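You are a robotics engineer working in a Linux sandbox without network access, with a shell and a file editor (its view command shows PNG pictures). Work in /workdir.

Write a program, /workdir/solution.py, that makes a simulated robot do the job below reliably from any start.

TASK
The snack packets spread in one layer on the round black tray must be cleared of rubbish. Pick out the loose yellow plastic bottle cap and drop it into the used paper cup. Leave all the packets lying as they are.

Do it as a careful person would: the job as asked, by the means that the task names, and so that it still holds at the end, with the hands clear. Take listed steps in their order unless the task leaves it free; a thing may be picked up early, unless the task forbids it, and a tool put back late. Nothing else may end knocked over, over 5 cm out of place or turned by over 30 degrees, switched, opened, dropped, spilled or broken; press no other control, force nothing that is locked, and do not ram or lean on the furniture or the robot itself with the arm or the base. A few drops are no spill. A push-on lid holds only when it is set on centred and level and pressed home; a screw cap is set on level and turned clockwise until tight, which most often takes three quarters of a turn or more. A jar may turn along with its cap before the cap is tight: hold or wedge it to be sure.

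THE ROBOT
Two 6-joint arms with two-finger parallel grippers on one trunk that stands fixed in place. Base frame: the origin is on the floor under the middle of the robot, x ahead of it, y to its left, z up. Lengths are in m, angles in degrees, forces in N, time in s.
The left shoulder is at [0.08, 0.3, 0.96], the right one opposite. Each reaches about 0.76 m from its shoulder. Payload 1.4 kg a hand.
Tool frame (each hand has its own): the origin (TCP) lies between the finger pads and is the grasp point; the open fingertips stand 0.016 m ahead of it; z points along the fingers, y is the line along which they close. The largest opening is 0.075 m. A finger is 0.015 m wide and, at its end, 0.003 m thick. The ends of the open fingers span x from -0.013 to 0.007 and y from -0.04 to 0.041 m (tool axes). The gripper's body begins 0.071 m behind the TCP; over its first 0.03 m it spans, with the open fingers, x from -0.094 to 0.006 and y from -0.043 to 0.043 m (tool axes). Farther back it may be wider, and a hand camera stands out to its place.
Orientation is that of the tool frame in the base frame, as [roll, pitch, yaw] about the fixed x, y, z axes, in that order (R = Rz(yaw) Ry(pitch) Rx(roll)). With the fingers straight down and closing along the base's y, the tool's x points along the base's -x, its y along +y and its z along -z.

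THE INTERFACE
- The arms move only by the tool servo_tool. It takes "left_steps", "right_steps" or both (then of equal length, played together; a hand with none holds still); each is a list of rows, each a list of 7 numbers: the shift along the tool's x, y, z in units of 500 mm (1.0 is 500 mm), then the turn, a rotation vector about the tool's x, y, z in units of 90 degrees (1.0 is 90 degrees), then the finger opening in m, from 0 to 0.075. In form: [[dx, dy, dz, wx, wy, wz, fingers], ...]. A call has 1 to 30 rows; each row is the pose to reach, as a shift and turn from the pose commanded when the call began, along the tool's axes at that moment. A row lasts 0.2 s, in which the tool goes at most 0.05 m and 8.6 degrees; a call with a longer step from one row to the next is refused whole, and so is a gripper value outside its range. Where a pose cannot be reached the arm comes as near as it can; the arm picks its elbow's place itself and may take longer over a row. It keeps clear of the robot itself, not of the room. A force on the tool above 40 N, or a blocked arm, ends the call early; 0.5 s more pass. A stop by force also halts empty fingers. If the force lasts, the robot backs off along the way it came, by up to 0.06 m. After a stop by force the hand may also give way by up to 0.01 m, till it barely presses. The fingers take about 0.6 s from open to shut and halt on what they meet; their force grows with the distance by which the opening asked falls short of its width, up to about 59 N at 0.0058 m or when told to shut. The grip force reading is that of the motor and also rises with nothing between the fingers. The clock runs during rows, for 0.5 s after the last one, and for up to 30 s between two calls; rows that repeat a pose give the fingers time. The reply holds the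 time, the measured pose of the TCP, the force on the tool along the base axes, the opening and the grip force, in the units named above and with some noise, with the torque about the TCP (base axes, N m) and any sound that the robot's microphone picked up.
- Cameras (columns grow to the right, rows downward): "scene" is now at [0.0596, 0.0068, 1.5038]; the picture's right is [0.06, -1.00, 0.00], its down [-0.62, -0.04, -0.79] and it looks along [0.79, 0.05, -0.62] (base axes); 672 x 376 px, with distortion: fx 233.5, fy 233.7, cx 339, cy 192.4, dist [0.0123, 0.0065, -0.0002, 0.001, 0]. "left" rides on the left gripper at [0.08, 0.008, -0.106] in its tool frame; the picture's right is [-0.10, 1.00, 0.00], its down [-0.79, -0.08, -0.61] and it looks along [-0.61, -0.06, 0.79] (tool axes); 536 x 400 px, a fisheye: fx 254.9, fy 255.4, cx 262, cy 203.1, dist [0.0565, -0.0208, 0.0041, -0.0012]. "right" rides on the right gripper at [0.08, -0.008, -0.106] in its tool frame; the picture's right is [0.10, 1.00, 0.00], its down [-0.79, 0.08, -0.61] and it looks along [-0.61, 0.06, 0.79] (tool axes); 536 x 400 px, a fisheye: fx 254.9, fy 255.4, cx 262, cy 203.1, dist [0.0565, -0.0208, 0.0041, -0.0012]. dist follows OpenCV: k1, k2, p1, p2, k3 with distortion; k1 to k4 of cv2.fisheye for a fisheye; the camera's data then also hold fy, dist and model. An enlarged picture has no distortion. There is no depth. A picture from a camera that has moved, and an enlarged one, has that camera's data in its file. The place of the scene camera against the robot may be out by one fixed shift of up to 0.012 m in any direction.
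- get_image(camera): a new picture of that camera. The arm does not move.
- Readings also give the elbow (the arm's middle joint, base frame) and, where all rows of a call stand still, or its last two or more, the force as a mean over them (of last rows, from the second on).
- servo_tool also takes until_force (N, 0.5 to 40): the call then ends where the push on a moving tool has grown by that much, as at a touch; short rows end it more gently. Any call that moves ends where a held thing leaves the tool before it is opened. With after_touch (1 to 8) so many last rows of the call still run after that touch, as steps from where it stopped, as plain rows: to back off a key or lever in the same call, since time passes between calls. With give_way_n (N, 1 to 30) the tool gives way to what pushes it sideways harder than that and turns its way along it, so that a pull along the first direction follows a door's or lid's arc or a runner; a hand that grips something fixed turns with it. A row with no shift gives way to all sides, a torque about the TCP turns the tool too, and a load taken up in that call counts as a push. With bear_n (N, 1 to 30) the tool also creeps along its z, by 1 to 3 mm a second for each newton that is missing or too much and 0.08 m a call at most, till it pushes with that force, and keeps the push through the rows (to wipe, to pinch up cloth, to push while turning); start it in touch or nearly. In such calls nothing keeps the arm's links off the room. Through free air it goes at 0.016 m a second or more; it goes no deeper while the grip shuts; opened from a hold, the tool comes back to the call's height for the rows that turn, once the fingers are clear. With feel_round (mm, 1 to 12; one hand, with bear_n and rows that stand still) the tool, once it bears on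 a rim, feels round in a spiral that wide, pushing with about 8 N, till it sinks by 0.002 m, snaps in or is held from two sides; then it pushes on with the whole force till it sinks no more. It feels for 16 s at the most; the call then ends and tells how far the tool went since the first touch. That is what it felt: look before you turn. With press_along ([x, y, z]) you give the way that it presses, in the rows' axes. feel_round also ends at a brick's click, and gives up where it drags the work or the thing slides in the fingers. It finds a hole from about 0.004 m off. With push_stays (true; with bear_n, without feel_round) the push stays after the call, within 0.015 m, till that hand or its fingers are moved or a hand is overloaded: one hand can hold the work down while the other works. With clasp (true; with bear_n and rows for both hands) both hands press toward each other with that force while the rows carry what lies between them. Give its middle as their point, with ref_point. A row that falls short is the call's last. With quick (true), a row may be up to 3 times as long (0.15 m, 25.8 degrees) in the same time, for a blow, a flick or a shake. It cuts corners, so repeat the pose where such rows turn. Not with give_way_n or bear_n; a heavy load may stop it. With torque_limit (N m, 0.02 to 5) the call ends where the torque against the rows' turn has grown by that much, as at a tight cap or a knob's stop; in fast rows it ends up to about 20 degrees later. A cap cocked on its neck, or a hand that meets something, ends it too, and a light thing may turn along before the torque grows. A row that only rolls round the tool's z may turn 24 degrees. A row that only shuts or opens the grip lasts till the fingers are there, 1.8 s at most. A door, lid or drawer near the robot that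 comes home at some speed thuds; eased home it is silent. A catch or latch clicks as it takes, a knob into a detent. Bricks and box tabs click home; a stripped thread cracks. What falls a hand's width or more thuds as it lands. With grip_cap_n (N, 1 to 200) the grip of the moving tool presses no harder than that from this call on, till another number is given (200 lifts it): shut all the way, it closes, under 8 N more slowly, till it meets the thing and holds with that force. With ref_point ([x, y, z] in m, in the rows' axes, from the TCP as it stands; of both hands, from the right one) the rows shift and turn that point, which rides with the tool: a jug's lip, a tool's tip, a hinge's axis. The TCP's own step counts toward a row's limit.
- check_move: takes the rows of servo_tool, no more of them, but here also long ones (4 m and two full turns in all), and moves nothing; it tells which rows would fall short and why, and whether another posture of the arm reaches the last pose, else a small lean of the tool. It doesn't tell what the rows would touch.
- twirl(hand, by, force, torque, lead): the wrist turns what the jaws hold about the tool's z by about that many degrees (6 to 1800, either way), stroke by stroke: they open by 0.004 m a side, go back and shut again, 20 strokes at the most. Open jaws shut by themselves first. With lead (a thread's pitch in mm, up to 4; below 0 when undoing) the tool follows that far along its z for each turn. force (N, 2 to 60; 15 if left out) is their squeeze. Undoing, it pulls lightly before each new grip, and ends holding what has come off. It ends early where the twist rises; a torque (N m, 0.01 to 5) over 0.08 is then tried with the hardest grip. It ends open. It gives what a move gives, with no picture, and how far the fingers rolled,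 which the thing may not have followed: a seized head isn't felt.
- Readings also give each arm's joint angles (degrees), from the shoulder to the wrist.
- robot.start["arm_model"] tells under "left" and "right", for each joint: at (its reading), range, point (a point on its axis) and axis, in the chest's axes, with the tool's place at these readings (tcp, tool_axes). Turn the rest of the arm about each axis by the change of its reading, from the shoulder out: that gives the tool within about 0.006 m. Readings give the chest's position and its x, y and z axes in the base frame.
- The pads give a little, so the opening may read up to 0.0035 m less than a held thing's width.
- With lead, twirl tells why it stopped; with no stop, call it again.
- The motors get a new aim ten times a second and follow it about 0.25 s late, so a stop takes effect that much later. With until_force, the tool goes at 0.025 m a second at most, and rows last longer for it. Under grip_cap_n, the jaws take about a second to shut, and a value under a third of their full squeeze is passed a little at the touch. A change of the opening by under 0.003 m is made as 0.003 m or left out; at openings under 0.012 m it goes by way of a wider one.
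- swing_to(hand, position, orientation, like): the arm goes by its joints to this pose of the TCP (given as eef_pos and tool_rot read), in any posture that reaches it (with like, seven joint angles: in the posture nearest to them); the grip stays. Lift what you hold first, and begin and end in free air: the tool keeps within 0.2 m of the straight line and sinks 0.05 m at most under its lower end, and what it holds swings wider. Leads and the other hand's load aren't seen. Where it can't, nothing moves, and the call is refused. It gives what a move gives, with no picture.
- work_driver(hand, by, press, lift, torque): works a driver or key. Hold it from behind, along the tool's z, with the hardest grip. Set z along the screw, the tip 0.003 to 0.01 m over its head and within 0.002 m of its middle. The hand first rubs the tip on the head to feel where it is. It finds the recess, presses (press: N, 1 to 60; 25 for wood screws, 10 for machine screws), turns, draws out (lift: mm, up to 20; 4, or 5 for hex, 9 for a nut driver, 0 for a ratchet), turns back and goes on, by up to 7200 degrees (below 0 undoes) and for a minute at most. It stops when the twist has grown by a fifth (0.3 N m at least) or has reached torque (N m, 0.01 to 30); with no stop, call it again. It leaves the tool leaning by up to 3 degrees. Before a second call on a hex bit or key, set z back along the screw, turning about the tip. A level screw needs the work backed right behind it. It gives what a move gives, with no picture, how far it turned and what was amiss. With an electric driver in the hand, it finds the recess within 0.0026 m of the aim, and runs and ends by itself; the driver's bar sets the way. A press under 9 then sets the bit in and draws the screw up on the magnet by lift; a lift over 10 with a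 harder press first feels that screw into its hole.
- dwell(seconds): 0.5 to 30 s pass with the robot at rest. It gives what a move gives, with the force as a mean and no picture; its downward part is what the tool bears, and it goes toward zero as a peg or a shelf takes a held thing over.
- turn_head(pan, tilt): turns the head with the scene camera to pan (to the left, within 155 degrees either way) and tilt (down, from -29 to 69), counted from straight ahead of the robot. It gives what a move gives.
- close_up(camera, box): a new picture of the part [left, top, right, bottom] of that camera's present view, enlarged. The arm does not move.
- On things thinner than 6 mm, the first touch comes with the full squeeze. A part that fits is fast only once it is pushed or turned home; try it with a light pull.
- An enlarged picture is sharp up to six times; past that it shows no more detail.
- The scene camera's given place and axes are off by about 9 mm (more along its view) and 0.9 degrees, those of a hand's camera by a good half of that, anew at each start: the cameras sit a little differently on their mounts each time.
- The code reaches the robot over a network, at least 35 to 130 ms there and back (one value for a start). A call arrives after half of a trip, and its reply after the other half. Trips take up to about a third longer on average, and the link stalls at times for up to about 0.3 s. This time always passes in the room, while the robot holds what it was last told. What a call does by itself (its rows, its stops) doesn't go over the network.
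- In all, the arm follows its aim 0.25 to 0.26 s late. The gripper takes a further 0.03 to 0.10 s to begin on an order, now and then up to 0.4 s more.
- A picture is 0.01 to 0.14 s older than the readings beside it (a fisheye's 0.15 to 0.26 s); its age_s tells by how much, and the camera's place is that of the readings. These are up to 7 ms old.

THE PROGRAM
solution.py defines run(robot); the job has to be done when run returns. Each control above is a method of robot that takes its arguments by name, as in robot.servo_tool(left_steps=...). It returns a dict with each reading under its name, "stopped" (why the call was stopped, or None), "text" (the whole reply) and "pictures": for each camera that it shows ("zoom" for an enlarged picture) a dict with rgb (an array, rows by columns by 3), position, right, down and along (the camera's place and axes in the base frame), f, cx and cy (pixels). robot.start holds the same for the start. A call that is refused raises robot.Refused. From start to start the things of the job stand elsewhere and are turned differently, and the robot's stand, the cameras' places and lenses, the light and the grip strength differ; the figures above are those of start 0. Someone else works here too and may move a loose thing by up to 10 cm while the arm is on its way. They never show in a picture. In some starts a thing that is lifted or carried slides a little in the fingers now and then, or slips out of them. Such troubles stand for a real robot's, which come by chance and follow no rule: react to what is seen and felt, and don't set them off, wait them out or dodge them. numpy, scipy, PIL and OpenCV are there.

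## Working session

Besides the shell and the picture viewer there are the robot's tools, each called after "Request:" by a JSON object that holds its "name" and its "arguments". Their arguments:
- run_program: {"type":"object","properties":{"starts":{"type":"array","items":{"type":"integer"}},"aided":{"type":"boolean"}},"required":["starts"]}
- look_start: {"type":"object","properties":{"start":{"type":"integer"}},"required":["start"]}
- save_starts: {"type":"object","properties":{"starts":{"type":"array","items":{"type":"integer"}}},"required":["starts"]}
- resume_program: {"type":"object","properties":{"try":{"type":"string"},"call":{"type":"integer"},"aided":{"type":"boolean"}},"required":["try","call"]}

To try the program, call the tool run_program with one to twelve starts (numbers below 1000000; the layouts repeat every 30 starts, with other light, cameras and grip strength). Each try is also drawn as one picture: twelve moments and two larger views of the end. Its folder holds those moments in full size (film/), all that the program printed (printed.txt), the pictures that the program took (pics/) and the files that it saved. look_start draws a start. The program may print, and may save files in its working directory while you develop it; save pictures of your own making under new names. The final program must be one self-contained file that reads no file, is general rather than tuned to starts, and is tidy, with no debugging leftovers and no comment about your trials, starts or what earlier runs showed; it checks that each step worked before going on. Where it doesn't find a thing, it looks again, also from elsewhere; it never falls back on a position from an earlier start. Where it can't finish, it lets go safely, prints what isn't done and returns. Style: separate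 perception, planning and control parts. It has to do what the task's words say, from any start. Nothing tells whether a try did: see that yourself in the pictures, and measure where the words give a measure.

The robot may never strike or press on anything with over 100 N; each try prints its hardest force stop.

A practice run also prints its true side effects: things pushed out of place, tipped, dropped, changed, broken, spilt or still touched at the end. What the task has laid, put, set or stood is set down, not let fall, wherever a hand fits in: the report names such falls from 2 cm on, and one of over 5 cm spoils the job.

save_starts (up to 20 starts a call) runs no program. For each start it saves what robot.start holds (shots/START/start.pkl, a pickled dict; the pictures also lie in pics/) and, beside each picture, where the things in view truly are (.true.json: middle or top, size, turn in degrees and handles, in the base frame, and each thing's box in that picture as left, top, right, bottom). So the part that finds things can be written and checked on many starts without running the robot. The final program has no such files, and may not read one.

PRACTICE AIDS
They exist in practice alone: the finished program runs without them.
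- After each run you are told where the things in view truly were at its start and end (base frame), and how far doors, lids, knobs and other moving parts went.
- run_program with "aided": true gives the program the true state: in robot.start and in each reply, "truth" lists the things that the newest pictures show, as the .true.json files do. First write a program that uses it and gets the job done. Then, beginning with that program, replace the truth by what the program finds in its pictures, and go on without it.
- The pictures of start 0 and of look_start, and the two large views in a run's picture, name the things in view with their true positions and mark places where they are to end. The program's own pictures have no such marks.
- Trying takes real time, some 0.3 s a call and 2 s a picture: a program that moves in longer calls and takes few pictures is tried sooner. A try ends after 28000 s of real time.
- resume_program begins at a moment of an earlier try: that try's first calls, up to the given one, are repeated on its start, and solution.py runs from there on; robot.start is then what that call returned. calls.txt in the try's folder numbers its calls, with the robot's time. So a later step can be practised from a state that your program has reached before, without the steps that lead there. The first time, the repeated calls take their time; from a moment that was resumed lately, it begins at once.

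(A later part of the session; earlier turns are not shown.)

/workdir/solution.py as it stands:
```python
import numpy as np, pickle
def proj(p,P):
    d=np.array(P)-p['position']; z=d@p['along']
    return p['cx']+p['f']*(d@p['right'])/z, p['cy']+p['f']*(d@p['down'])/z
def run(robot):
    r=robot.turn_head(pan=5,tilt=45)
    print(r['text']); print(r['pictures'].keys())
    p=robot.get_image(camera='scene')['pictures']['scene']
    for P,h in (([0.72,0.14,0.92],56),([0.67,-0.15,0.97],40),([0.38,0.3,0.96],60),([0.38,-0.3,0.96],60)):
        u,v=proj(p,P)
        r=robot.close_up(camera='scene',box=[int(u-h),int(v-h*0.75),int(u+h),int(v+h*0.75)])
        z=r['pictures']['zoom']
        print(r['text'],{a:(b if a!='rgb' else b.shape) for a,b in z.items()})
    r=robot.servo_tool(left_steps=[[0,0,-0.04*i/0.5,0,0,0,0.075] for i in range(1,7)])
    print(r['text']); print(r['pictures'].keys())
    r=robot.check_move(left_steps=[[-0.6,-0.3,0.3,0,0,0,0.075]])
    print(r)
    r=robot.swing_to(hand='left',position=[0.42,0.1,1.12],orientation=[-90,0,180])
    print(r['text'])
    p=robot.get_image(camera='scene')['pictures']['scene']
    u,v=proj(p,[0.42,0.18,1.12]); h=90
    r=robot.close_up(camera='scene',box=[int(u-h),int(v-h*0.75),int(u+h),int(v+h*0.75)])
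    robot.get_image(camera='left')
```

```bash
cd /workdir; ls runs/002_start0 runs/002_start0/*/; cat runs/002_start0/calls.txt; cut -c1-600 runs/002_start0/printed.txt | head -90
```

```text
runs/002_start0:
calls.txt
film
film.png
pics
printed.txt
solution.py

runs/002_start0/film/:
00_0s.png
01_0s.png
02_1s.png
03_1s.png
04_1s.png
05_1s.png
06_4s.png
07_4s.png
08_4s.png
09_4s.png
10_5s.png
11_5s.png

runs/002_start0/pics/:
000_left.json
000_left.png
000_right.json
000_right.png
000_scene.json
000_scene.png
002_scene.json
002_scene.png
003_zoom.json
003_zoom.png
004_zoom.json
004_zoom.png
005_zoom.json
005_zoom.png
006_zoom.json
006_zoom.png
010_scene.json
010_scene.png
011_zoom.json
011_zoom.png
012_left.json
012_left.png
1 1.1 s turn_head
2 1.2 s get_image
3 1.3 s close_up
4 1.3 s close_up
5 1.4 s close_up
6 1.4 s close_up
7 2.8 s servo_tool
8 2.9 s check_move
9 4.4 s swing_to
10 4.5 s get_image
11 4.5 s close_up
12 4.6 s get_image
clock: 1.1
left_eef_pos: [0.3968, 0.301, 0.8849]
left_tool_rot: [-179.7, 0.0, 179.9]
left_wrist_force: [-0.1, 0.2, 0.8]
left_ft_torque: [-0.04, -0.03, -0.01]
left_opening: 0.0751
left_gripper_force: 0.0
left_joint angles: [-0.2, 26.7, 0.0, 93.3, 59.9, 89.7, -0.3]
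left_elbow: [0.1991, 0.3009, 1.1959]
right_eef_pos: [0.3963, -0.3014, 0.884]
right_tool_rot: [179.6, -0.2, 179.9]
right_wrist_force: [0.6, -0.5, -0.2]
right_ft_torque: [-0.01, 0.01, -0.02]
right_opening: 0.0751
right_gripper_force: 0.0
right_joint angles: [-0.4, 26.8, 0.0, 93.4, 60.0, 89.6, -0.3]
right_elbow: [0.1991, -0.301, 1.1961]
chest position: [0.0001, -0.0, 0.9601]
chest axes: [[1.0, 0.0, 0.0], [0.0, 1.0, 0.0], [0.0, 0.0, 1.0]]
head pan, tilt: [5.0, 45.0]
dict_keys([])
4.50 times; it has an f, cx and cy of its own {'position': array([0.0525, 0.0086, 1.4914]), 'right': array([ 0.0867, -0.9962,  0.    ]), 'down': array([-0.7048, -0.0613, -0.7068]), 'along': array([ 0.7041,  0.0612, -0.7074]), 'f': 1051.0, 'cx': 425.8, 'cy': 280.3, 'age_s': 0.035, 'rgb': (378, 672, 3)}
6.30 times; it has an f, cx and cy of its own {'position': array([0.0525, 0.0086, 1.4914]), 'right': array([ 0.0867, -0.9962,  0.    ]), 'down': array([-0.7048, -0.0613, -0.7068]), 'along': array([ 0.7041,  0.0612, -0.7074]), 'f': 1470.8, 'cx': -53.5, 'cy': 298.0, 'age_s': 0.028, 'rgb': (378, 672, 3)}
4.21 times; it has an f, cx and cy of its own {'position': array([0.0525, 0.0086, 1.4914]), 'right': array([ 0.0867, -0.9962,  0.    ]), 'down': array([-0.7048, -0.0613, -0.7068]), 'along': array([ 0.7041,  0.0612, -0.7074]), 'f': 982.8, 'cx': 746.5, 'cy': -6.9, 'age_s': 0.032, 'rgb': (378, 672, 3)}
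4.21 times; it has an f, cx and cy of its own {'position': array([0.0525, 0.0086, 1.4914]), 'right': array([ 0.0867, -0.9962,  0.    ]), 'down': array([-0.7048, -0.0613, -0.7068]), 'along': array([ 0.7041,  0.0612, -0.7074]), 'f': 983.7, 'cx': -217.9, 'cy': -81.5, 'age_s': 0.025, 'rgb': (378, 672, 3)}
clock: 2.8
left_eef_pos: [0.3969, 0.3008, 1.0089]
left_tool_rot: [-179.7, 0.0, 179.9]
left_wrist_force: [-4.5, -0.1, -2.9]
left_ft_torque: [0.04, -0.06, 0.01]
left_opening: 0.0751
left_gripper_force: 0.1
left_joint angles: [-0.2, 25.6, 0.0, 66.5, 87.9, 89.7, -0.3]
left_elbow: [0.194, 0.3, 1.198]
left hand out of reach, approached as far as the arm can: row 4 (row 4: joint 4 at its end (1 is at the shoulder); short by 0.036 m and 0.0 degrees)
right_eef_pos: [0.3963, -0.3014, 0.884]
right_tool_rot: [179.6, -0.2, 179.9]
right_wrist_force: [-0.3, 0.4, -0.2]
right_ft_torque: [0.02, 0.05, 0.03]
right_opening: 0.0751
right_gripper_force: 0.0
right_joint angles: [-0.4, 26.8, 0.0, 93.4, 60.0, 89.6, -0.3]
right_elbow: [0.1991, -0.301, 1.1961]
left joints allow a turn about the tool's z of: [120.0, -120.0]
chest position: [0.0001, -0.0, 0.9601]
chest axes: [[1.0, 0.0, 0.0], [0.0, 1.0, 0.0], [0.0, 0.0, 1.0]]
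head pan, tilt: [5.0, 45.0]
dict_keys([])
{'stopped': None, 'text': 'left hand would fall short: row 1 (row 1: joint 4 at its end (1 is at the shoulder); short by 0.322 m and 0.0 degrees; no clear posture reaches the last pose from here)', 'left hand would fall short': 'row 1 (row 1: joint 4 at its end (1 is at the shoulder); short by 0.322 m and 0.0 degrees; no clear posture reaches the last pose from here)', 'truth': [{'name': 'lid', 'centre': [0.69, 0.15, 0.921], 'size': [0.041, 0.041, 0.015], 'yaw': 0.0, 'tilt': 0, 'foot_top_z': [0.914, 0.929]}, {'name': 'used paper cup', 'centre': [0.67, -0.15, 0.967], 'size': [0.09, 0.088, 0.112
clock: 4.4
left_eef_pos: [0.4234, 0.1009, 1.1153]
left_tool_rot: [-90.2, -0.7, -179.4]
left_wrist_force: [0.6, -0.1, -3.1]
left_ft_torque: [-0.02, 0.01, 0.06]
left_opening: 0.0751
left_gripper_force: 0.1
left_joint angles: [4.6, 17.4, 0.0, 108.1, -33.0, 5.1, 88.2]
left_elbow: [0.1588, 0.2918, 1.2119]
right_eef_pos: [0.3963, -0.3014, 0.884]
right_tool_rot: [179.6, -0.2, 179.9]
right_wrist_force: [-0.3, 0.3, 0.0]
right_ft_torque: [-0.04, -0.05, 0.03]
right_opening: 0.0751
right_gripper_force: 0.1
right_joint angles: [-0.4, 26.8, 0.0, 93.4, 60.0, 89.6, -0.3]
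right_elbow: [0.1991, -0.301, 1.1961]
chest position: [0.0001, -0.0, 0.9601]
chest axes: [[1.0, 0.0, 0.0], [0.0, 1.0, 0.0], [0.0, 0.0, 1.0]]
head pan, tilt: [5.0, 45.0]
```

View /workdir/runs/002_start0/film.png

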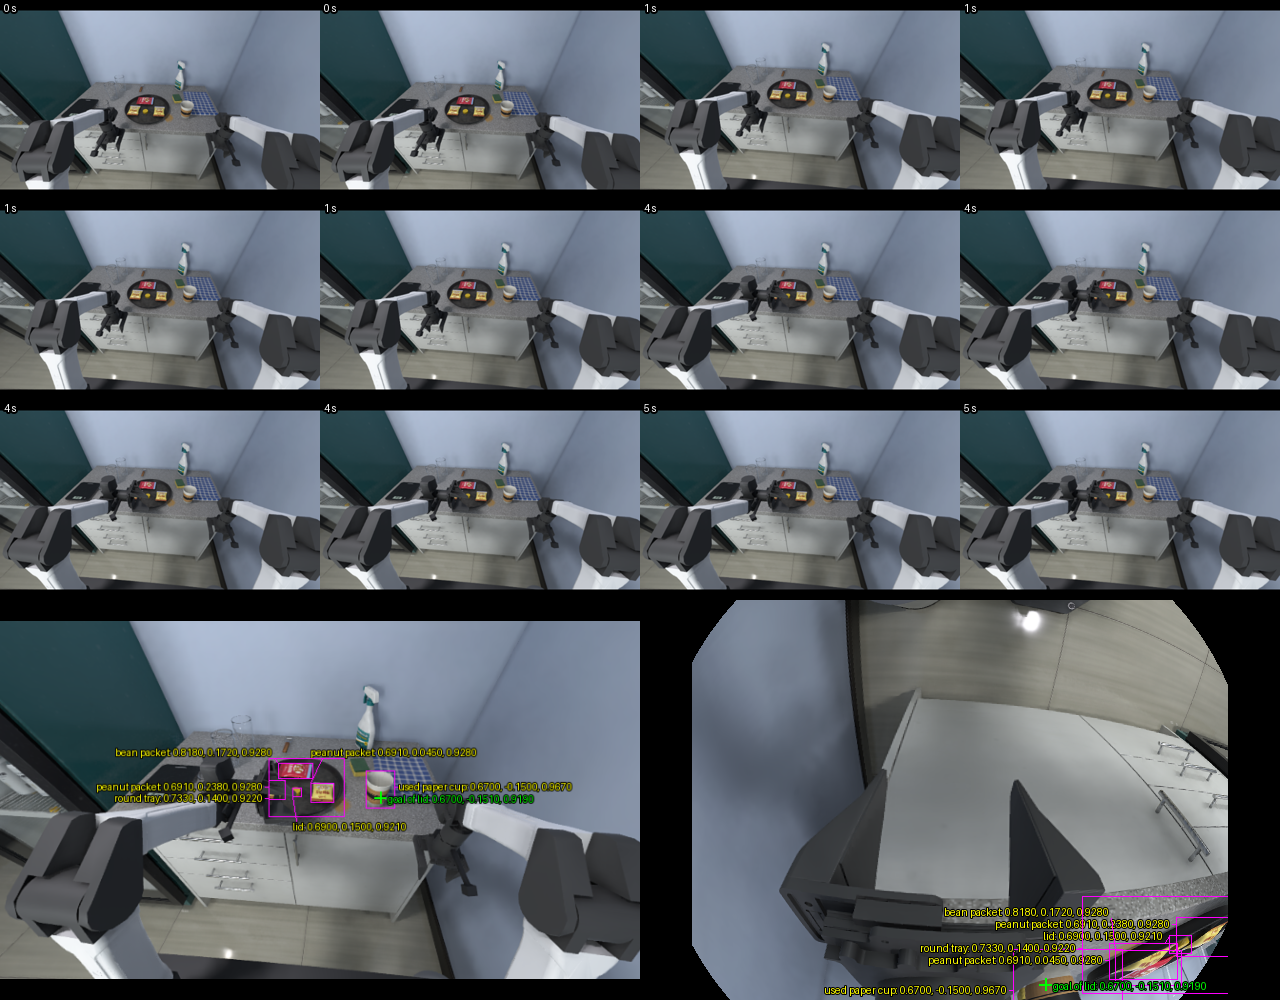

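```bash
cd /workdir; cat > mont.py <<'E'
import sys
from PIL import Image, ImageDraw
out=sys.argv[1]; cols=int(sys.argv[2]); sc=float(sys.argv[3]); fs=sys.argv[4:]
ims=[Image.open(f).convert('RGB') for f in fs]
ims=[i.resize((int(i.width*sc),int(i.height*sc)),Image.LANCZOS) for i in ims]
w=max(i.width for i in ims); h=max(i.height for i in ims)
M=Image.new('RGB',(w*cols,h*((len(ims)+cols-1)//cols)))
for k,i in enumerate(ims):
    ImageDraw.Draw(i).text((3,3),'/'.join(fs[k].split('/')[-3::2]),fill=(255,0,255))
    M.paste(i,((k%cols)*w,(k//cols)*h))
M.save(out)
E
R=runs/002_start0/pics; python3 mont.py pics/m.png 2 1 $R/00[3-6]_zoom.png $R/011_zoom.png $R/012_left.png
```

```text
(no output)
```

View /workdir/pics/m.png

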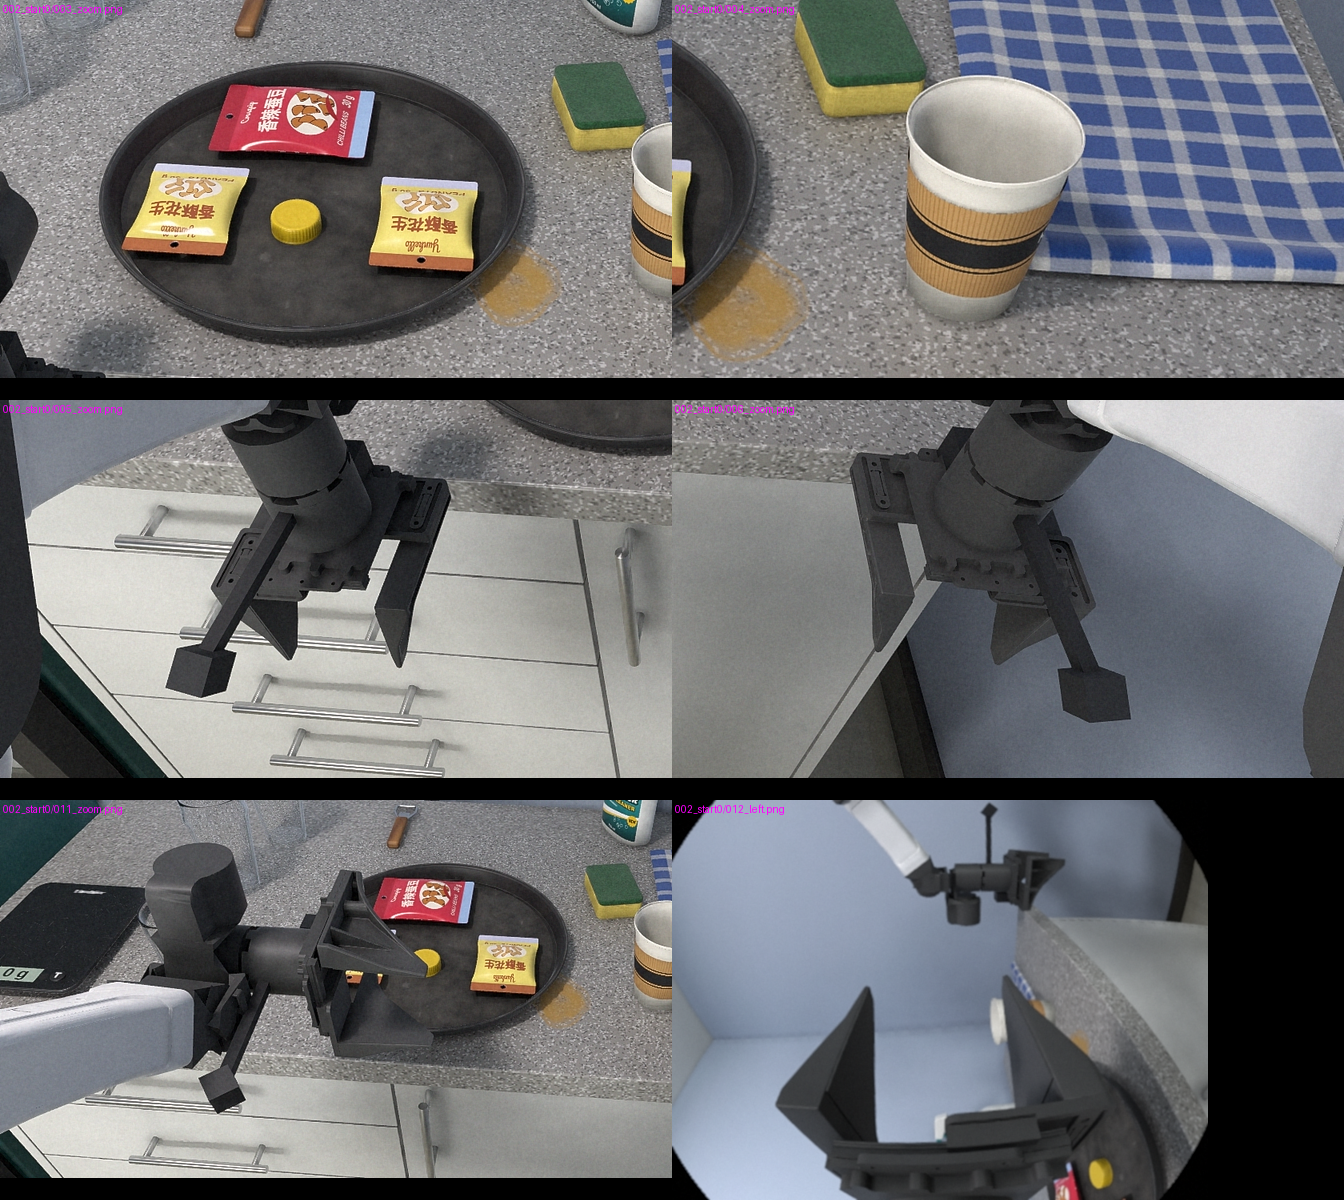

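```bash
mkdir -p /workdir/dev; cd /workdir; cat > dev/lib0.py <<'E'
import numpy as np, cv2, pickle
from scipy.spatial.transform import Rotation, Slerp
UP=np.array([0,0,1.0])
def unit(v):
    v=np.asarray(v,float); return v/np.linalg.norm(v,axis=-1,keepdims=True)
class View:
    def __init__(s,p):
        s.rgb=p['rgb']; s.position=np.array(p['position'],float)
        s.axes=np.array([p['right'],p['down'],p['along']],float)
        s.K=np.array([[p['f'],0,p['cx']],[0,p.get('fy',p['f']),p['cy']],[0,0,1.0]])
        s.fisheye=p.get('model')=='fisheye'; s.dist=np.array(p.get('dist',np.zeros(5)),float)
    def project(s,P):
        P=np.asarray(P,float); q=((P-s.position)@s.axes.T).reshape(-1,1,3); z=np.zeros(3)
        uv=(cv2.fisheye.projectPoints if s.fisheye else cv2.projectPoints)(q,z,z,s.K,s.dist)[0]
        return uv.reshape(P.shape[:-1]+(2,))
    def rays(s,uv):
        uv=np.asarray(uv,float)
        n=(cv2.fisheye.undistortPoints if s.fisheye else cv2.undistortPoints)(uv.reshape(-1,1,2),s.K,s.dist).reshape(-1,2)
        return unit(np.c_[n,np.ones(len(n))]@s.axes).reshape(uv.shape[:-1]+(3,))
def hand_axes(heading,lean,roll=0):
    return (Rotation.from_euler('z',heading,degrees=True)*Rotation.from_euler('y',180-lean,degrees=True)*Rotation.from_euler('z',roll,degrees=True)).as_matrix()
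class Reach:
    def __init__(s,start,side):
        m=start['arm_model'][side]; P=np.array(m['point'])+start['chest position']; A=np.array(m['axis'])
        s.base=P[0,:2]; s.off=np.linalg.norm(P[1,:2]-P[0,:2]); s.h=P[1,2]
        s.L1=np.linalg.norm(P[3]-P[1]); s.L2=np.linalg.norm(P[4]-P[3])
        W=P[5]+A[5]*((P[6]-P[5])@A[5]); s.L3=np.linalg.norm(W-P[4])
        s.w=np.array(m['tool_axes'])@(W-np.array(m['tcp'])-start['chest position'])
        s.straight=m['at'][3]-np.degrees(np.arccos(unit(P[3]-P[1])@unit(P[4]-P[3])))
    def solve(s,p,R):
        W=p+R@s.w; e=np.r_[unit(W[:2]-s.base),0]; t=np.cross(UP,e)
        d=unit(R[:,2]-t*(R[:,2]@t)); P5=W-s.L3*d
        r=(P5[:2]-s.base)@e[:2]-s.off; z=P5[2]-s.h; D=np.hypot(r,z)
        bend=np.arccos(np.clip((D*D-s.L1**2-s.L2**2)/(2*s.L1*s.L2),-1,1))
        j2=np.degrees(np.arctan2(r,z)-np.arctan2(s.L2*np.sin(bend),s.L1+s.L2*np.cos(bend)))
        j4=np.degrees(bend)+s.straight
        j5=np.degrees(np.arctan2(d@e,d[2]))%360-j2-j4
        a=np.cross(t,d)
        return dict(slack=s.L1+s.L2-D,j2=j2,j4=j4,j5=j5,side=np.degrees(np.arcsin(R[:,2]@t)),roll=np.degrees(np.arctan2(-a@R[:,1],a@R[:,0])))
    def heading(s,p): return np.degrees(np.arctan2(p[1]-s.base[1],p[0]-s.base[0]))
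class Arm:
    def __init__(s,robot,side):
        s.robot=robot; s.side=side; s.reach=Reach(robot.start,side); s.take(robot.start); s.p=s.pos.copy(); s.R=s.rot.copy(); s.open=0.075
    def take(s,r):
        s.last=r; s.pos=np.array(r[s.side+'_eef_pos']); s.rot=Rotation.from_euler('xyz',r[s.side+'_tool_rot'],degrees=True).as_matrix(); return r
    def swing(s,p,R):
        s.take(s.robot.swing_to(hand=s.side,position=list(map(float,p)),orientation=Rotation.from_matrix(R).as_euler('xyz',degrees=True).tolist())); s.p=np.array(p); s.R=R
    def move(s,p,R=None,opening=None,step=0.03,hold=0,**kw):
        R=s.R if R is None else R
        if opening is not None: s.open=opening
        d=s.R.T@(p-s.p); w=Rotation.from_matrix(s.R.T@R).as_rotvec(degrees=True)
        n=int(max(1,np.ceil(np.linalg.norm(d)/step),np.ceil(np.linalg.norm(w)/6)))
        rows=[[*(d*k/n/0.5),*(w*k/n/90),s.open] for k in range(1,n+1)]; rows+=[rows[-1]]*hold
        r=s.take(s.robot.servo_tool(**{s.side+'_steps':[list(map(float,x)) for x in rows]},**kw)); s.p=np.array(p); s.R=R
        extra=[l for l in r['text'].split('\n') if not l.startswith(('left_','right_','chest','head','clock','left joints','right joints'))]
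        print(f"t={r['clock']} cmd",s.p.round(4),'err mm',((s.pos-s.p)*1000).round(1),'deg',Rotation.from_matrix(s.rot@R.T).as_rotvec(degrees=True).round(1),'F',r[s.side+'_wrist_force'],'open',r[s.side+'_opening'],r[s.side+'_gripper_force'],r['stopped'],extra)
        return r
E
python3 - <<'E'
exec(open('/workdir/dev/lib0.py').read())
import json
st=pickle.load(open('shots/0/start.pkl','rb'))
K=Reach(st,'left'); print(vars(K))
print(K.solve(np.array([0.4234, 0.1009, 1.1153]),Rotation.from_euler('xyz',[-90.2, -0.7, -179.4],degrees=True).as_matrix()))
for P in ([0.685,0.151,0.929],[0.635,0.151,0.929],[0.665,-0.146,1.05]):
  P=np.array(P)
  for lean in (range(30,56,3) if P[2]<1 else range(80,110,4)):
    R=hand_axes(K.heading(P),lean); q=K.solve(P,R)
    print(P,lean,{k:round(float(v),3) for k,v in q.items()},'cam',(P+R@[0.08,0.008,-0.106]).round(3))
from PIL import Image
for n,c in (('005',[0.3172, 0.3094, 0.9915]),('006',[0.3165, -0.311, 0.9908]),('011',json.load(open('runs/002_start0/pics/012_left.json'))['position'])):
    j=json.load(open(f'runs/002_start0/pics/{n}_zoom.json')); j['rgb']=None; v=View(j); print(v.project(c), j['f']/((c-v.position)@v.axes[2])/1000)
E
```

```text
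{'base': array([0.0601, 0.3   ]), 'off': np.float64(0.020000000000000004), 'h': np.float64(0.9601), 'L1': np.float64(0.26403660731042583), 'L2': np.float64(0.25224133285407446), 'L3': np.float64(0.07400397634890701), 'w': array([-4.40107261e-02,  1.39258706e-06, -1.66294628e-01]), 'straight': np.float64(13.75891946164532)}
{'slack': np.float64(0.16568893505890098), 'j2': np.float64(17.363234518007346), 'j4': np.float64(108.24919825438963), 'j5': np.float64(-33.38937301679809), 'side': np.float64(-84.837441621488), 'roll': np.float64(-88.48595355206304)}
[0.685 0.151 0.929] 30 {'slack': -0.06, 'j2': 69.782, 'j4': 13.759, 'j5': 66.459, 'side': -0.0, 'roll': 0.0} cam [0.568 0.187 0.981]
[0.685 0.151 0.929] 33 {'slack': -0.047, 'j2': 69.803, 'j4': 13.759, 'j5': 63.438, 'side': -0.0, 'roll': 0.0} cam [0.565 0.188 0.974]
[0.685 0.151 0.929] 36 {'slack': -0.034, 'j2': 69.894, 'j4': 13.759, 'j5': 60.347, 'side': -0.0, 'roll': 0.0} cam [0.563 0.188 0.968]
[0.685 0.151 0.929] 39 {'slack': -0.021, 'j2': 70.061, 'j4': 13.759, 'j5': 57.18, 'side': -0.0, 'roll': 0.0} cam [0.561 0.189 0.961]
[0.685 0.151 0.929] 42 {'slack': -0.009, 'j2': 70.307, 'j4': 13.759, 'j5': 53.934, 'side': -0.0, 'roll': 0.0} cam [0.56  0.189 0.954]
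[0.685 0.151 0.929] 45 {'slack': 0.004, 'j2': 63.96, 'j4': 27.431, 'j5': 43.609, 'side': -0.0, 'roll': 0.0} cam [0.559 0.189 0.947]
[0.685 0.151 0.929] 48 {'slack': 0.016, 'j2': 57.133, 'j4': 42.281, 'j5': 32.586, 'side': -0.0, 'roll': 0.0} cam [0.558 0.189 0.94 ]
[0.685 0.151 0.929] 51 {'slack': 0.028, 'j2': 53.106, 'j4': 51.604, 'j5': 24.29, 'side': -0.0, 'roll': 0.0} cam [0.558 0.19  0.934]
[0.685 0.151 0.929] 54 {'slack': 0.04, 'j2': 50.157, 'j4': 58.928, 'j5': 16.915, 'side': -0.0, 'roll': 0.0} cam [0.558 0.19  0.927]
[0.635 0.151 0.929] 30 {'slack': -0.014, 'j2': 67.971, 'j4': 13.759, 'j5': 68.27, 'side': -0.0, 'roll': 0.0} cam [0.519 0.189 0.981]
[0.635 0.151 0.929] 33 {'slack': -0.002, 'j2': 67.949, 'j4': 13.759, 'j5': 65.292, 'side': -0.0, 'roll': 0.0} cam [0.516 0.19  0.974]
[0.635 0.151 0.929] 36 {'slack': 0.011, 'j2': 56.292, 'j4': 37.734, 'j5': 49.974, 'side': -0.0, 'roll': 0.0} cam [0.514 0.191 0.968]
[0.635 0.151 0.929] 39 {'slack': 0.024, 'j2': 51.008, 'j4': 48.838, 'j5': 41.153, 'side': -0.0, 'roll': 0.0} cam [0.512 0.191 0.961]
[0.635 0.151 0.929] 42 {'slack': 0.037, 'j2': 47.152, 'j4': 57.205, 'j5': 33.643, 'side': -0.0, 'roll': 0.0} cam [0.511 0.191 0.954]
[0.635 0.151 0.929] 45 {'slack': 0.049, 'j2': 44.066, 'j4': 64.191, 'j5': 26.743, 'side': -0.0, 'roll': 0.0} cam [0.51  0.192 0.947]
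[0.635 0.151 0.929] 48 {'slack': 0.062, 'j2': 41.515, 'j4': 70.29, 'j5': 20.195, 'side': -0.0, 'roll': 0.0} cam [0.509 0.192 0.94 ]
[0.635 0.151 0.929] 51 {'slack': 0.074, 'j2': 39.389, 'j4': 75.741, 'j5': 13.87, 'side': -0.0, 'roll': 0.0} cam [0.509 0.192 0.934]
[0.635 0.151 0.929] 54 {'slack': 0.086, 'j2': 37.629, 'j4': 80.679, 'j5': 7.692, 'side': -0.0, 'roll': 0.0} cam [0.508 0.192 0.927]
[ 0.665 -0.146  1.05 ] 80 {'slack': -0.016, 'j2': 70.803, 'j4': 13.759, 'j5': 15.438, 'side': -0.0, 'roll': 0.0} cam [ 0.575 -0.069  0.99 ]
[ 0.665 -0.146  1.05 ] 84 {'slack': -0.006, 'j2': 72.287, 'j4': 13.759, 'j5': 9.954, 'side': -0.0, 'roll': 0.0} cam [ 0.578 -0.072  0.982]
[ 0.665 -0.146  1.05 ] 88 {'slack': 0.003, 'j2': 67.635, 'j4': 26.584, 'j5': -2.219, 'side': -0.0, 'roll': 0.0} cam [ 0.582 -0.075  0.974]
[ 0.665 -0.146  1.05 ] 92 {'slack': 0.011, 'j2': 64.266, 'j4': 37.027, 'j5': -13.293, 'side': -0.0, 'roll': -0.0} cam [ 0.587 -0.078  0.966]
[ 0.665 -0.146  1.05 ] 96 {'slack': 0.016, 'j2': 63.318, 'j4': 42.716, 'j5': -22.034, 'side': -0.0, 'roll': -0.0} cam [ 0.592 -0.082  0.959]
[ 0.665 -0.146  1.05 ] 100 {'slack': 0.021, 'j2': 63.537, 'j4': 46.171, 'j5': -29.708, 'side': -0.0, 'roll': -0.0} cam [ 0.597 -0.086  0.953]
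[ 0.665 -0.146  1.05 ] 104 {'slack': 0.023, 'j2': 64.593, 'j4': 48.017, 'j5': -36.61, 'side': -0.0, 'roll': -0.0} cam [ 0.603 -0.09   0.947]
[ 0.665 -0.146  1.05 ] 108 {'slack': 0.024, 'j2': 66.348, 'j4': 48.479, 'j5': -42.827, 'side': -0.0, 'roll': -0.0} cam [ 0.609 -0.094  0.941]
[259.49868935 254.15825061] 1.759986135005442
[427.14424499 272.60804254] 1.8901048428878449
[273.94068614 272.38494312] 1.3429207673259707
```

```bash
cd /workdir; cat > dev/exp1.py <<'E'
def zoom(robot,cam,view,P,h):
    u,v=view.project(P); H,W=view.rgb.shape[:2]; k=H/W
    return robot.close_up(camera=cam,box=[int(u-h),int(v-h*k),int(u+h),int(v+h*k)])
def run(robot):
    T={t['name']:np.array(t['centre']) for t in robot.start['truth']}
    cap=T['lid']; cup=T['used paper cup']
    robot.turn_head(pan=0,tilt=42)
    sc=View(robot.get_image(camera='scene')['pictures']['scene'])
    zoom(robot,'scene',sc,T['round tray'],80); zoom(robot,'scene',sc,cup,60)
    a=Arm(robot,'left')
    hv=View(robot.start['pictures']['left'])
    print(zoom(robot,'left',hv,a.pos,100)['text'])
    a.move(a.p+[0,0,0.09])
    h=a.reach.heading(cap); e=np.array([np.cos(np.radians(h)),np.sin(np.radians(h)),0])
    R=hand_axes(h,46 if cap[0]>0.67 else 38)
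    a.swing([0.45,0.22,1.10],R)
    for dz in (0.11,0.06,0.035):
        a.move(cap+UP*dz-e*dz*0.5,hold=2)
        hv=View(robot.get_image(camera='left')['pictures']['left'])
        zoom(robot,'left',hv,(cap+a.pos)/2,110)
        zoom(robot,'scene',sc,a.pos-e*0.04,70)
    a.move(cap+UP*0.15-e*0.08)
    h=a.reach.heading(cup); e=np.array([np.cos(np.radians(h)),np.sin(np.radians(h)),0])
    R=hand_axes(h,96)
    a.move(cup+UP*0.13-e*0.03,R,opening=0.04)
    a.move(cup+UP*0.10-e*0.005,hold=2)
    hv=View(robot.get_image(camera='left')['pictures']['left'])
    zoom(robot,'scene',sc,a.pos-e*0.04,70)
E
cat dev/lib0.py dev/exp1.py > solution.py
```

```text
(no output)
```

Request:
{"name": "run_program", "arguments": {"starts": [0,1,6,3], "aided": true}}

```text
start 0: the program ran to its end; ended at 15 s after 24 calls; force stops 0; side effects: none; picture: runs/003_start0/film.png
truly, at the start (base frame, m): lid middle [0.69, 0.15, 0.921], turned 0.0 degrees; used paper cup middle [0.67, -0.15, 0.967], turned 0.0 degrees; peanut packet middle [0.691, 0.238, 0.928], turned 90.0 degrees; peanut packet middle [0.691, 0.045, 0.928], turned 90.0 degrees; bean packet middle [0.818, 0.172, 0.928], turned 1.0 degrees; tumbler middle [0.67, 0.45, 0.956], turned 0.0 degrees; kitchen scale tare button middle [0.614, 0.595, 0.929], slid to -0.0 (shut 0.0, open 0.002); round tray middle [0.733, 0.14, 0.922], turned 0.0 degrees; top counter drawer middle [0.775, 0.47, 0.778], slid to 0.0 (shut 0.0, open 0.475)
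truly, at the end (base frame, m): lid middle [0.69, 0.15, 0.921], turned 0.0 degrees; used paper cup middle [0.67, -0.15, 0.967], turned 0.0 degrees; peanut packet middle [0.691, 0.238, 0.928], turned 90.0 degrees; peanut packet middle [0.691, 0.045, 0.928], turned 90.0 degrees; bean packet middle [0.818, 0.172, 0.928], turned 1.0 degrees; sponge middle [0.87, -0.1, 0.926]; tea towel middle [0.85, -0.287, 0.913], its own corners [[1.017, -0.401, 0.911], [1.015, -0.396, 0.913], [1.008, -0.397, 0.914], [1.004, -0.397, 0.916]], 26% lying open; round tray middle [0.733, 0.14, 0.922], turned 0.0 degrees; spray bottle middle [1.07, -0.13, 1.045], turned -150.0 degrees; spray bottle trigger middle [1.102, -0.112, 1.135], turned to -0.0 degrees (shut 0.0, open 20.0)
truly, parts that move: kitchen scale tare button slides from 0 (shut) to 2 (open) mm: -0 at the start, -0 to -0 on the way, -0 at the end; top counter drawer slides from 0 (shut) to 475 (open) mm: 0 at the start, 0 to 0 on the way, 0 at the end; spray bottle trigger turns from 0 (shut) to 20 (open) degrees: -0 at the start, -0 to -0 on the way, -0 at the end
2.49 times; it has an f, cx and cy of its own
t=2.5 cmd [0.3968 0.3008 0.9749] err mm [ 0.5 -0.4 -6.4] deg [ 0.   0.9 -0.1] F [-1.9, -0.6, -2.6] open 0.0751 0.0 None []
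t=6.0 cmd [0.6365 0.1627 1.031 ] err mm [-0.9  2.8  4.2] deg [-0.1 -0.4 -0.1] F [-7.2, 2.3, -2.4] open 0.0751 0.0 None []
t=7.5 cmd [0.6608 0.1569 0.981 ] err mm [-0.3  2.7  8. ] deg [-0.1 -0.4 -0.1] F [0.7, 0.5, 1.6] open 0.0751 0.0 None []
t=8.9 cmd [0.673  0.1541 0.956 ] err mm [-0.6  2.5  1. ] deg [ 0.1  0.3 -0.1] F [-5.0, 1.9, -1.3] open 0.0751 0.1 None []
t=10.7 cmd [0.6122 0.1685 1.071 ] err mm [  4.7   1.2 -13.7] deg [ 0.3  1.4 -0.1] F [-1.6, 0.2, -3.3] open 0.0751 0.0 None []
t=13.4 cmd [ 0.6459 -0.1322  1.097 ] err mm [-0.5  4.9  3.2] deg [-0.   0.5  0.4] F [-10.1, 7.8, -0.6] open 0.0401 0.1 None []
t=14.8 cmd [ 0.666 -0.147  1.067] err mm [0.  3.2 7.5] deg [-0.5 -0.2  0.3] F [-8.6, 5.9, -1.5] open 0.0401 0.0 None []

start 1: the program ran to its end; ended at 16 s after 24 calls; force stops 0; side effects: none; picture: runs/003_start1/film.png
truly, at the start (base frame, m): lid middle [0.69, 0.15, 0.921], turned 0.0 degrees; used paper cup middle [0.67, -0.15, 0.967], turned 0.0 degrees; peanut packet middle [0.691, 0.238, 0.928], turned 90.0 degrees; peanut packet middle [0.691, 0.045, 0.928], turned 90.0 degrees; bean packet middle [0.818, 0.172, 0.928], turned 1.0 degrees; tumbler middle [0.67, 0.45, 0.956], turned 0.0 degrees; kitchen scale tare button middle [0.614, 0.595, 0.929], slid to -0.0 (shut 0.0, open 0.002); round tray middle [0.733, 0.14, 0.922], turned 0.0 degrees; top counter drawer middle [0.775, 0.47, 0.778], slid to 0.0 (shut 0.0, open 0.475)
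truly, at the end (base frame, m): lid middle [0.69, 0.15, 0.921], turned 0.0 degrees; used paper cup middle [0.67, -0.15, 0.967], turned 0.0 degrees; peanut packet middle [0.691, 0.238, 0.928], turned 90.0 degrees; peanut packet middle [0.691, 0.045, 0.928], turned 90.0 degrees; bean packet middle [0.818, 0.172, 0.928], turned 1.0 degrees; sponge middle [0.87, -0.1, 0.926]; tea towel middle [0.85, -0.287, 0.913], its own corners [[1.017, -0.401, 0.911], [1.015, -0.396, 0.913], [1.008, -0.397, 0.914], [1.004, -0.397, 0.916]], 26% lying open; round tray middle [0.733, 0.14, 0.922], turned 0.0 degrees; spray bottle middle [1.07, -0.13, 1.045], turned -150.0 degrees; spray bottle trigger middle [1.102, -0.112, 1.135], turned to -0.0 degrees (shut 0.0, open 20.0)
truly, parts that move: kitchen scale tare button slides from 0 (shut) to 2 (open) mm: -0 at the start, -0 to -0 on the way, -0 at the end; top counter drawer slides from 0 (shut) to 475 (open) mm: 0 at the start, 0 to 0 on the way, 0 at the end; spray bottle trigger turns from 0 (shut) to 20 (open) degrees: -0 at the start, -0 to -0 on the way, -0 at the end
2.49 times; it has an f, cx and cy of its own
t=2.9 cmd [0.3964 0.3024 0.9747] err mm [-1.4  0.1 -4.1] deg [0.  0.9 0.1] F [-5.2, -0.1, -3.6] open 0.075 0.0 None []
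t=6.4 cmd [0.6365 0.1627 1.031 ] err mm [1.5 3.3 5.4] deg [-0.3 -0.8 -0.3] F [1.5, -0.6, 1.9] open 0.075 0.0 None []
t=8.0 cmd [0.6608 0.1569 0.981 ] err mm [-1.4  3.8  8.8] deg [-0.2 -0.7 -0.3] F [-0.3, -0.2, 2.4] open 0.075 0.1 None []
t=9.4 cmd [0.673  0.1541 0.956 ] err mm [-1.4  3.1  0.2] deg [ 0.   0.4 -0.3] F [-3.7, 0.6, -0.5] open 0.075 0.0 None []
t=11.3 cmd [0.6122 0.1685 1.071 ] err mm [  3.3  -0.2 -10.2] deg [ 0.2  1.  -0.3] F [-2.9, 1.5, -5.1] open 0.075 0.1 None []
t=14.2 cmd [ 0.6459 -0.1322  1.097 ] err mm [-2.1  3.2  1.1] deg [0.1 0.7 0.2] F [-11.9, 9.7, -1.7] open 0.0399 0.0 None []
t=15.6 cmd [ 0.666 -0.147  1.067] err mm [-1.9  3.1  6.1] deg [-0.4  0.1  0.2] F [-7.2, 4.8, -0.6] open 0.0399 0.0 None []

start 6: the program ran to its end; ended at 16 s after 24 calls; force stops 0; side effects: none; picture: runs/003_start6/film.png
truly, at the start (base frame, m): lid middle [0.64, 0.15, 0.921], turned 0.0 degrees; used paper cup middle [0.62, -0.15, 0.967], turned 0.0 degrees; peanut packet middle [0.641, 0.238, 0.928], turned 90.0 degrees; peanut packet middle [0.641, 0.045, 0.928], turned 90.0 degrees; bean packet middle [0.768, 0.172, 0.928], turned 1.0 degrees; tumbler middle [0.62, 0.45, 0.956], turned 0.0 degrees; round tray middle [0.683, 0.14, 0.922], turned 0.0 degrees; kitchen scale tare button middle [0.564, 0.595, 0.929], slid to -0.0 (shut 0.0, open 0.002); top counter drawer middle [0.725, 0.47, 0.778], slid to 0.0 (shut 0.0, open 0.475); tea towel middle [0.8, -0.287, 0.913], its own corners [[0.967, -0.401, 0.911], [0.965, -0.396, 0.913], [0.958, -0.397, 0.914], [0.954, -0.397, 0.916]], 26% lying open; kitchen scale middle [0.65, 0.65, 0.919], turned -90.0 degrees; counter cupboard door middle [0.527, -0.109, 0.51], turned to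 0.0 degrees (shut 0.0, open 94.0); pint glass middle [0.8, 0.46, 0.985], turned 0.0 degrees; second counter drawer middle [0.725, 0.47, 0.635], slid to 0.0 (shut 0.0, open 0.475)
truly, at the end (base frame, m): lid middle [0.64, 0.15, 0.921], turned 0.0 degrees; used paper cup middle [0.62, -0.15, 0.967], turned 0.0 degrees; peanut packet middle [0.641, 0.238, 0.928], turned 90.0 degrees; peanut packet middle [0.641, 0.045, 0.928], turned 90.0 degrees; bean packet middle [0.768, 0.172, 0.928], turned 1.0 degrees; sponge middle [0.82, -0.1, 0.926]; tea towel middle [0.8, -0.287, 0.913], its own corners [[0.967, -0.401, 0.911], [0.965, -0.396, 0.913], [0.958, -0.397, 0.914], [0.954, -0.397, 0.916]], 26% lying open; round tray middle [0.683, 0.14, 0.922], turned 0.0 degrees; spray bottle middle [1.02, -0.13, 1.045], turned -150.0 degrees; counter cupboard door middle [0.527, -0.109, 0.51], turned to 0.0 degrees (shut 0.0, open 94.0); spray bottle trigger middle [1.052, -0.112, 1.135], turned to -0.0 degrees (shut 0.0, open 20.0)
truly, parts that move: kitchen scale tare button slides from 0 (shut) to 2 (open) mm: -0 at the start, -0 to -0 on the way, -0 at the end; top counter drawer slides from 0 (shut) to 475 (open) mm: 0 at the start, 0 to 0 on the way, 0 at the end; counter cupboard door turns from 0 (shut) to 94 (open) degrees: 0 at the start, 0 to 0 on the way, 0 at the end; second counter drawer slides from 0 (shut) to 475 (open) mm: 0 at the start, 0 to 0 on the way, 0 at the end; spray bottle trigger turns from 0 (shut) to 20 (open) degrees: -0 at the start, -0 to -0 on the way, -0 at the end
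2.49 times; it has an f, cx and cy of its own
t=2.9 cmd [0.3973 0.2993 0.9751] err mm [-1.4  0.  -6.4] deg [0.  0.9 0. ] F [-0.8, -1.0, -1.9] open 0.075 0.0 None []
t=6.1 cmd [0.5868 0.1638 1.031 ] err mm [-0.3  1.1  4.7] deg [-0.2 -0.5 -0.2] F [-0.1, 0.5, -0.3] open 0.075 0.1 None []
t=7.8 cmd [0.611  0.1575 0.981 ] err mm [-0.1  0.9  8.1] deg [-0.2 -0.5 -0.1] F [-0.1, 0.4, 1.3] open 0.075 0.1 None []
t=9.2 cmd [0.6231 0.1544 0.956 ] err mm [-0.1  0.4  7.7] deg [-0.2 -0.4 -0.2] F [0.1, -0.1, 1.0] open 0.075 0.0 None []
t=11.1 cmd [0.5626 0.1701 1.071 ] err mm [  2.5   0.1 -10.4] deg [ 0.1  0.9 -0.1] F [-1.5, 1.1, -2.3] open 0.075 0.1 None []
t=13.9 cmd [ 0.5966 -0.1312  1.097 ] err mm [-1.2  4.3  1.8] deg [0.1 0.8 0.4] F [-7.6, 6.1, -0.6] open 0.04 0.1 None []
t=15.3 cmd [ 0.6161 -0.1469  1.067 ] err mm [-1.1  3.4  1.3] deg [0.1 0.8 0.3] F [-4.8, 5.0, -0.5] open 0.04 0.0 None []

start 3: the program ran to its end; ended at 15 s after 24 calls; force stops 0; side effects: none; picture: runs/003_start3/film.png
truly, at the start (base frame, m): lid middle [0.69, 0.15, 0.921], turned 0.0 degrees; used paper cup middle [0.67, -0.15, 0.967], turned 0.0 degrees; peanut packet middle [0.691, 0.238, 0.928], turned 90.0 degrees; peanut packet middle [0.691, 0.045, 0.928], turned 90.0 degrees; bean packet middle [0.818, 0.172, 0.928], turned 1.0 degrees; tumbler middle [0.67, 0.45, 0.956], turned 0.0 degrees; kitchen scale tare button middle [0.614, 0.595, 0.929], slid to -0.0 (shut 0.0, open 0.002); round tray middle [0.733, 0.14, 0.922], turned 0.0 degrees; top counter drawer middle [0.775, 0.47, 0.778], slid to 0.0 (shut 0.0, open 0.475)
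truly, at the end (base frame, m): lid middle [0.69, 0.15, 0.921], turned 0.0 degrees; used paper cup middle [0.67, -0.15, 0.967], turned 0.0 degrees; peanut packet middle [0.691, 0.238, 0.928], turned 90.0 degrees; peanut packet middle [0.691, 0.045, 0.928], turned 90.0 degrees; bean packet middle [0.818, 0.172, 0.928], turned 1.0 degrees; sponge middle [0.87, -0.1, 0.926]; tea towel middle [0.85, -0.287, 0.913], its own corners [[1.017, -0.401, 0.911], [1.015, -0.396, 0.913], [1.008, -0.397, 0.914], [1.004, -0.397, 0.916]], 26% lying open; round tray middle [0.733, 0.14, 0.922], turned 0.0 degrees; spray bottle middle [1.07, -0.13, 1.045], turned -150.0 degrees; spray bottle trigger middle [1.102, -0.112, 1.135], turned to -0.0 degrees (shut 0.0, open 20.0)
truly, parts that move: kitchen scale tare button slides from 0 (shut) to 2 (open) mm: -0 at the start, -0 to -0 on the way, -0 at the end; top counter drawer slides from 0 (shut) to 475 (open) mm: 0 at the start, 0 to 0 on the way, 0 at the end; spray bottle trigger turns from 0 (shut) to 20 (open) degrees: -0 at the start, -0 to -0 on the way, -0 at the end
2.49 times; it has an f, cx and cy of its own
t=2.6 cmd [0.3962 0.2988 0.9739] err mm [ 0.  -0.3 -5.3] deg [ 0.   0.8 -0.1] F [-1.4, 0.3, -2.1] open 0.075 0.0 None []
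t=6.0 cmd [0.6365 0.1627 1.031 ] err mm [0.1 2.  5.4] deg [-0.  -0.5 -0.2] F [-3.6, 1.3, -1.3] open 0.075 0.1 None []
t=7.5 cmd [0.6608 0.1569 0.981 ] err mm [-1.1  1.8  7.7] deg [-0.  -0.5 -0.2] F [0.5, 0.8, 1.2] open 0.075 0.1 None []
t=8.8 cmd [0.673  0.1541 0.956 ] err mm [-2.1  1.9  0.2] deg [ 0.2  0.6 -0.2] F [-5.5, 1.8, -0.7] open 0.075 0.1 None []
t=10.5 cmd [0.6122 0.1685 1.071 ] err mm [  4.1   1.2 -12.5] deg [ 0.3  0.9 -0.2] F [-2.4, 0.7, -3.3] open 0.075 0.1 None []
t=13.2 cmd [ 0.6459 -0.1322  1.097 ] err mm [-0.7  2.6  4.3] deg [-0.1  0.3  0.3] F [-12.1, 8.4, -2.0] open 0.04 0.0 None []
t=14.6 cmd [ 0.666 -0.147  1.067] err mm [-0.6  2.5  8.4] deg [-0.6 -0.3  0.4] F [-7.6, 6.7, -0.2] open 0.04 0.1 None []
```

```bash
cd /workdir; R=runs/003_start0/pics; ls $R | grep png | tr '\n' ' '; python3 mont.py pics/m.png 3 0.8 $R/009_left.png $R/010_zoom.png $R/011_zoom.png $R/017_left.png $R/018_zoom.png $R/019_zoom.png $R/005_zoom.png $R/023_left.png $R/024_zoom.png; cat $R/018_zoom.json
```

```text
000_left.png 000_right.png 000_scene.png 002_scene.png 003_zoom.png 004_zoom.png 005_zoom.png 009_left.png 010_zoom.png 011_zoom.png 014_left.png 015_zoom.png 016_zoom.png 018_left.png 019_zoom.png 020_zoom.png 025_left.png 026_zoom.png Traceback (most recent call last):
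  File "/workdir/mont.py", line 4, in <module>
    ims=[Image.open(f).convert('RGB') for f in fs]
         ~~~~~~~~~~^^^
    fp = builtins.open(filename, "rb")
FileNotFoundError: [Errno 2] No such file or directory: 'runs/003_start0/pics/017_left.png'
cat: runs/003_start0/pics/018_zoom.json: No such file or directory
```

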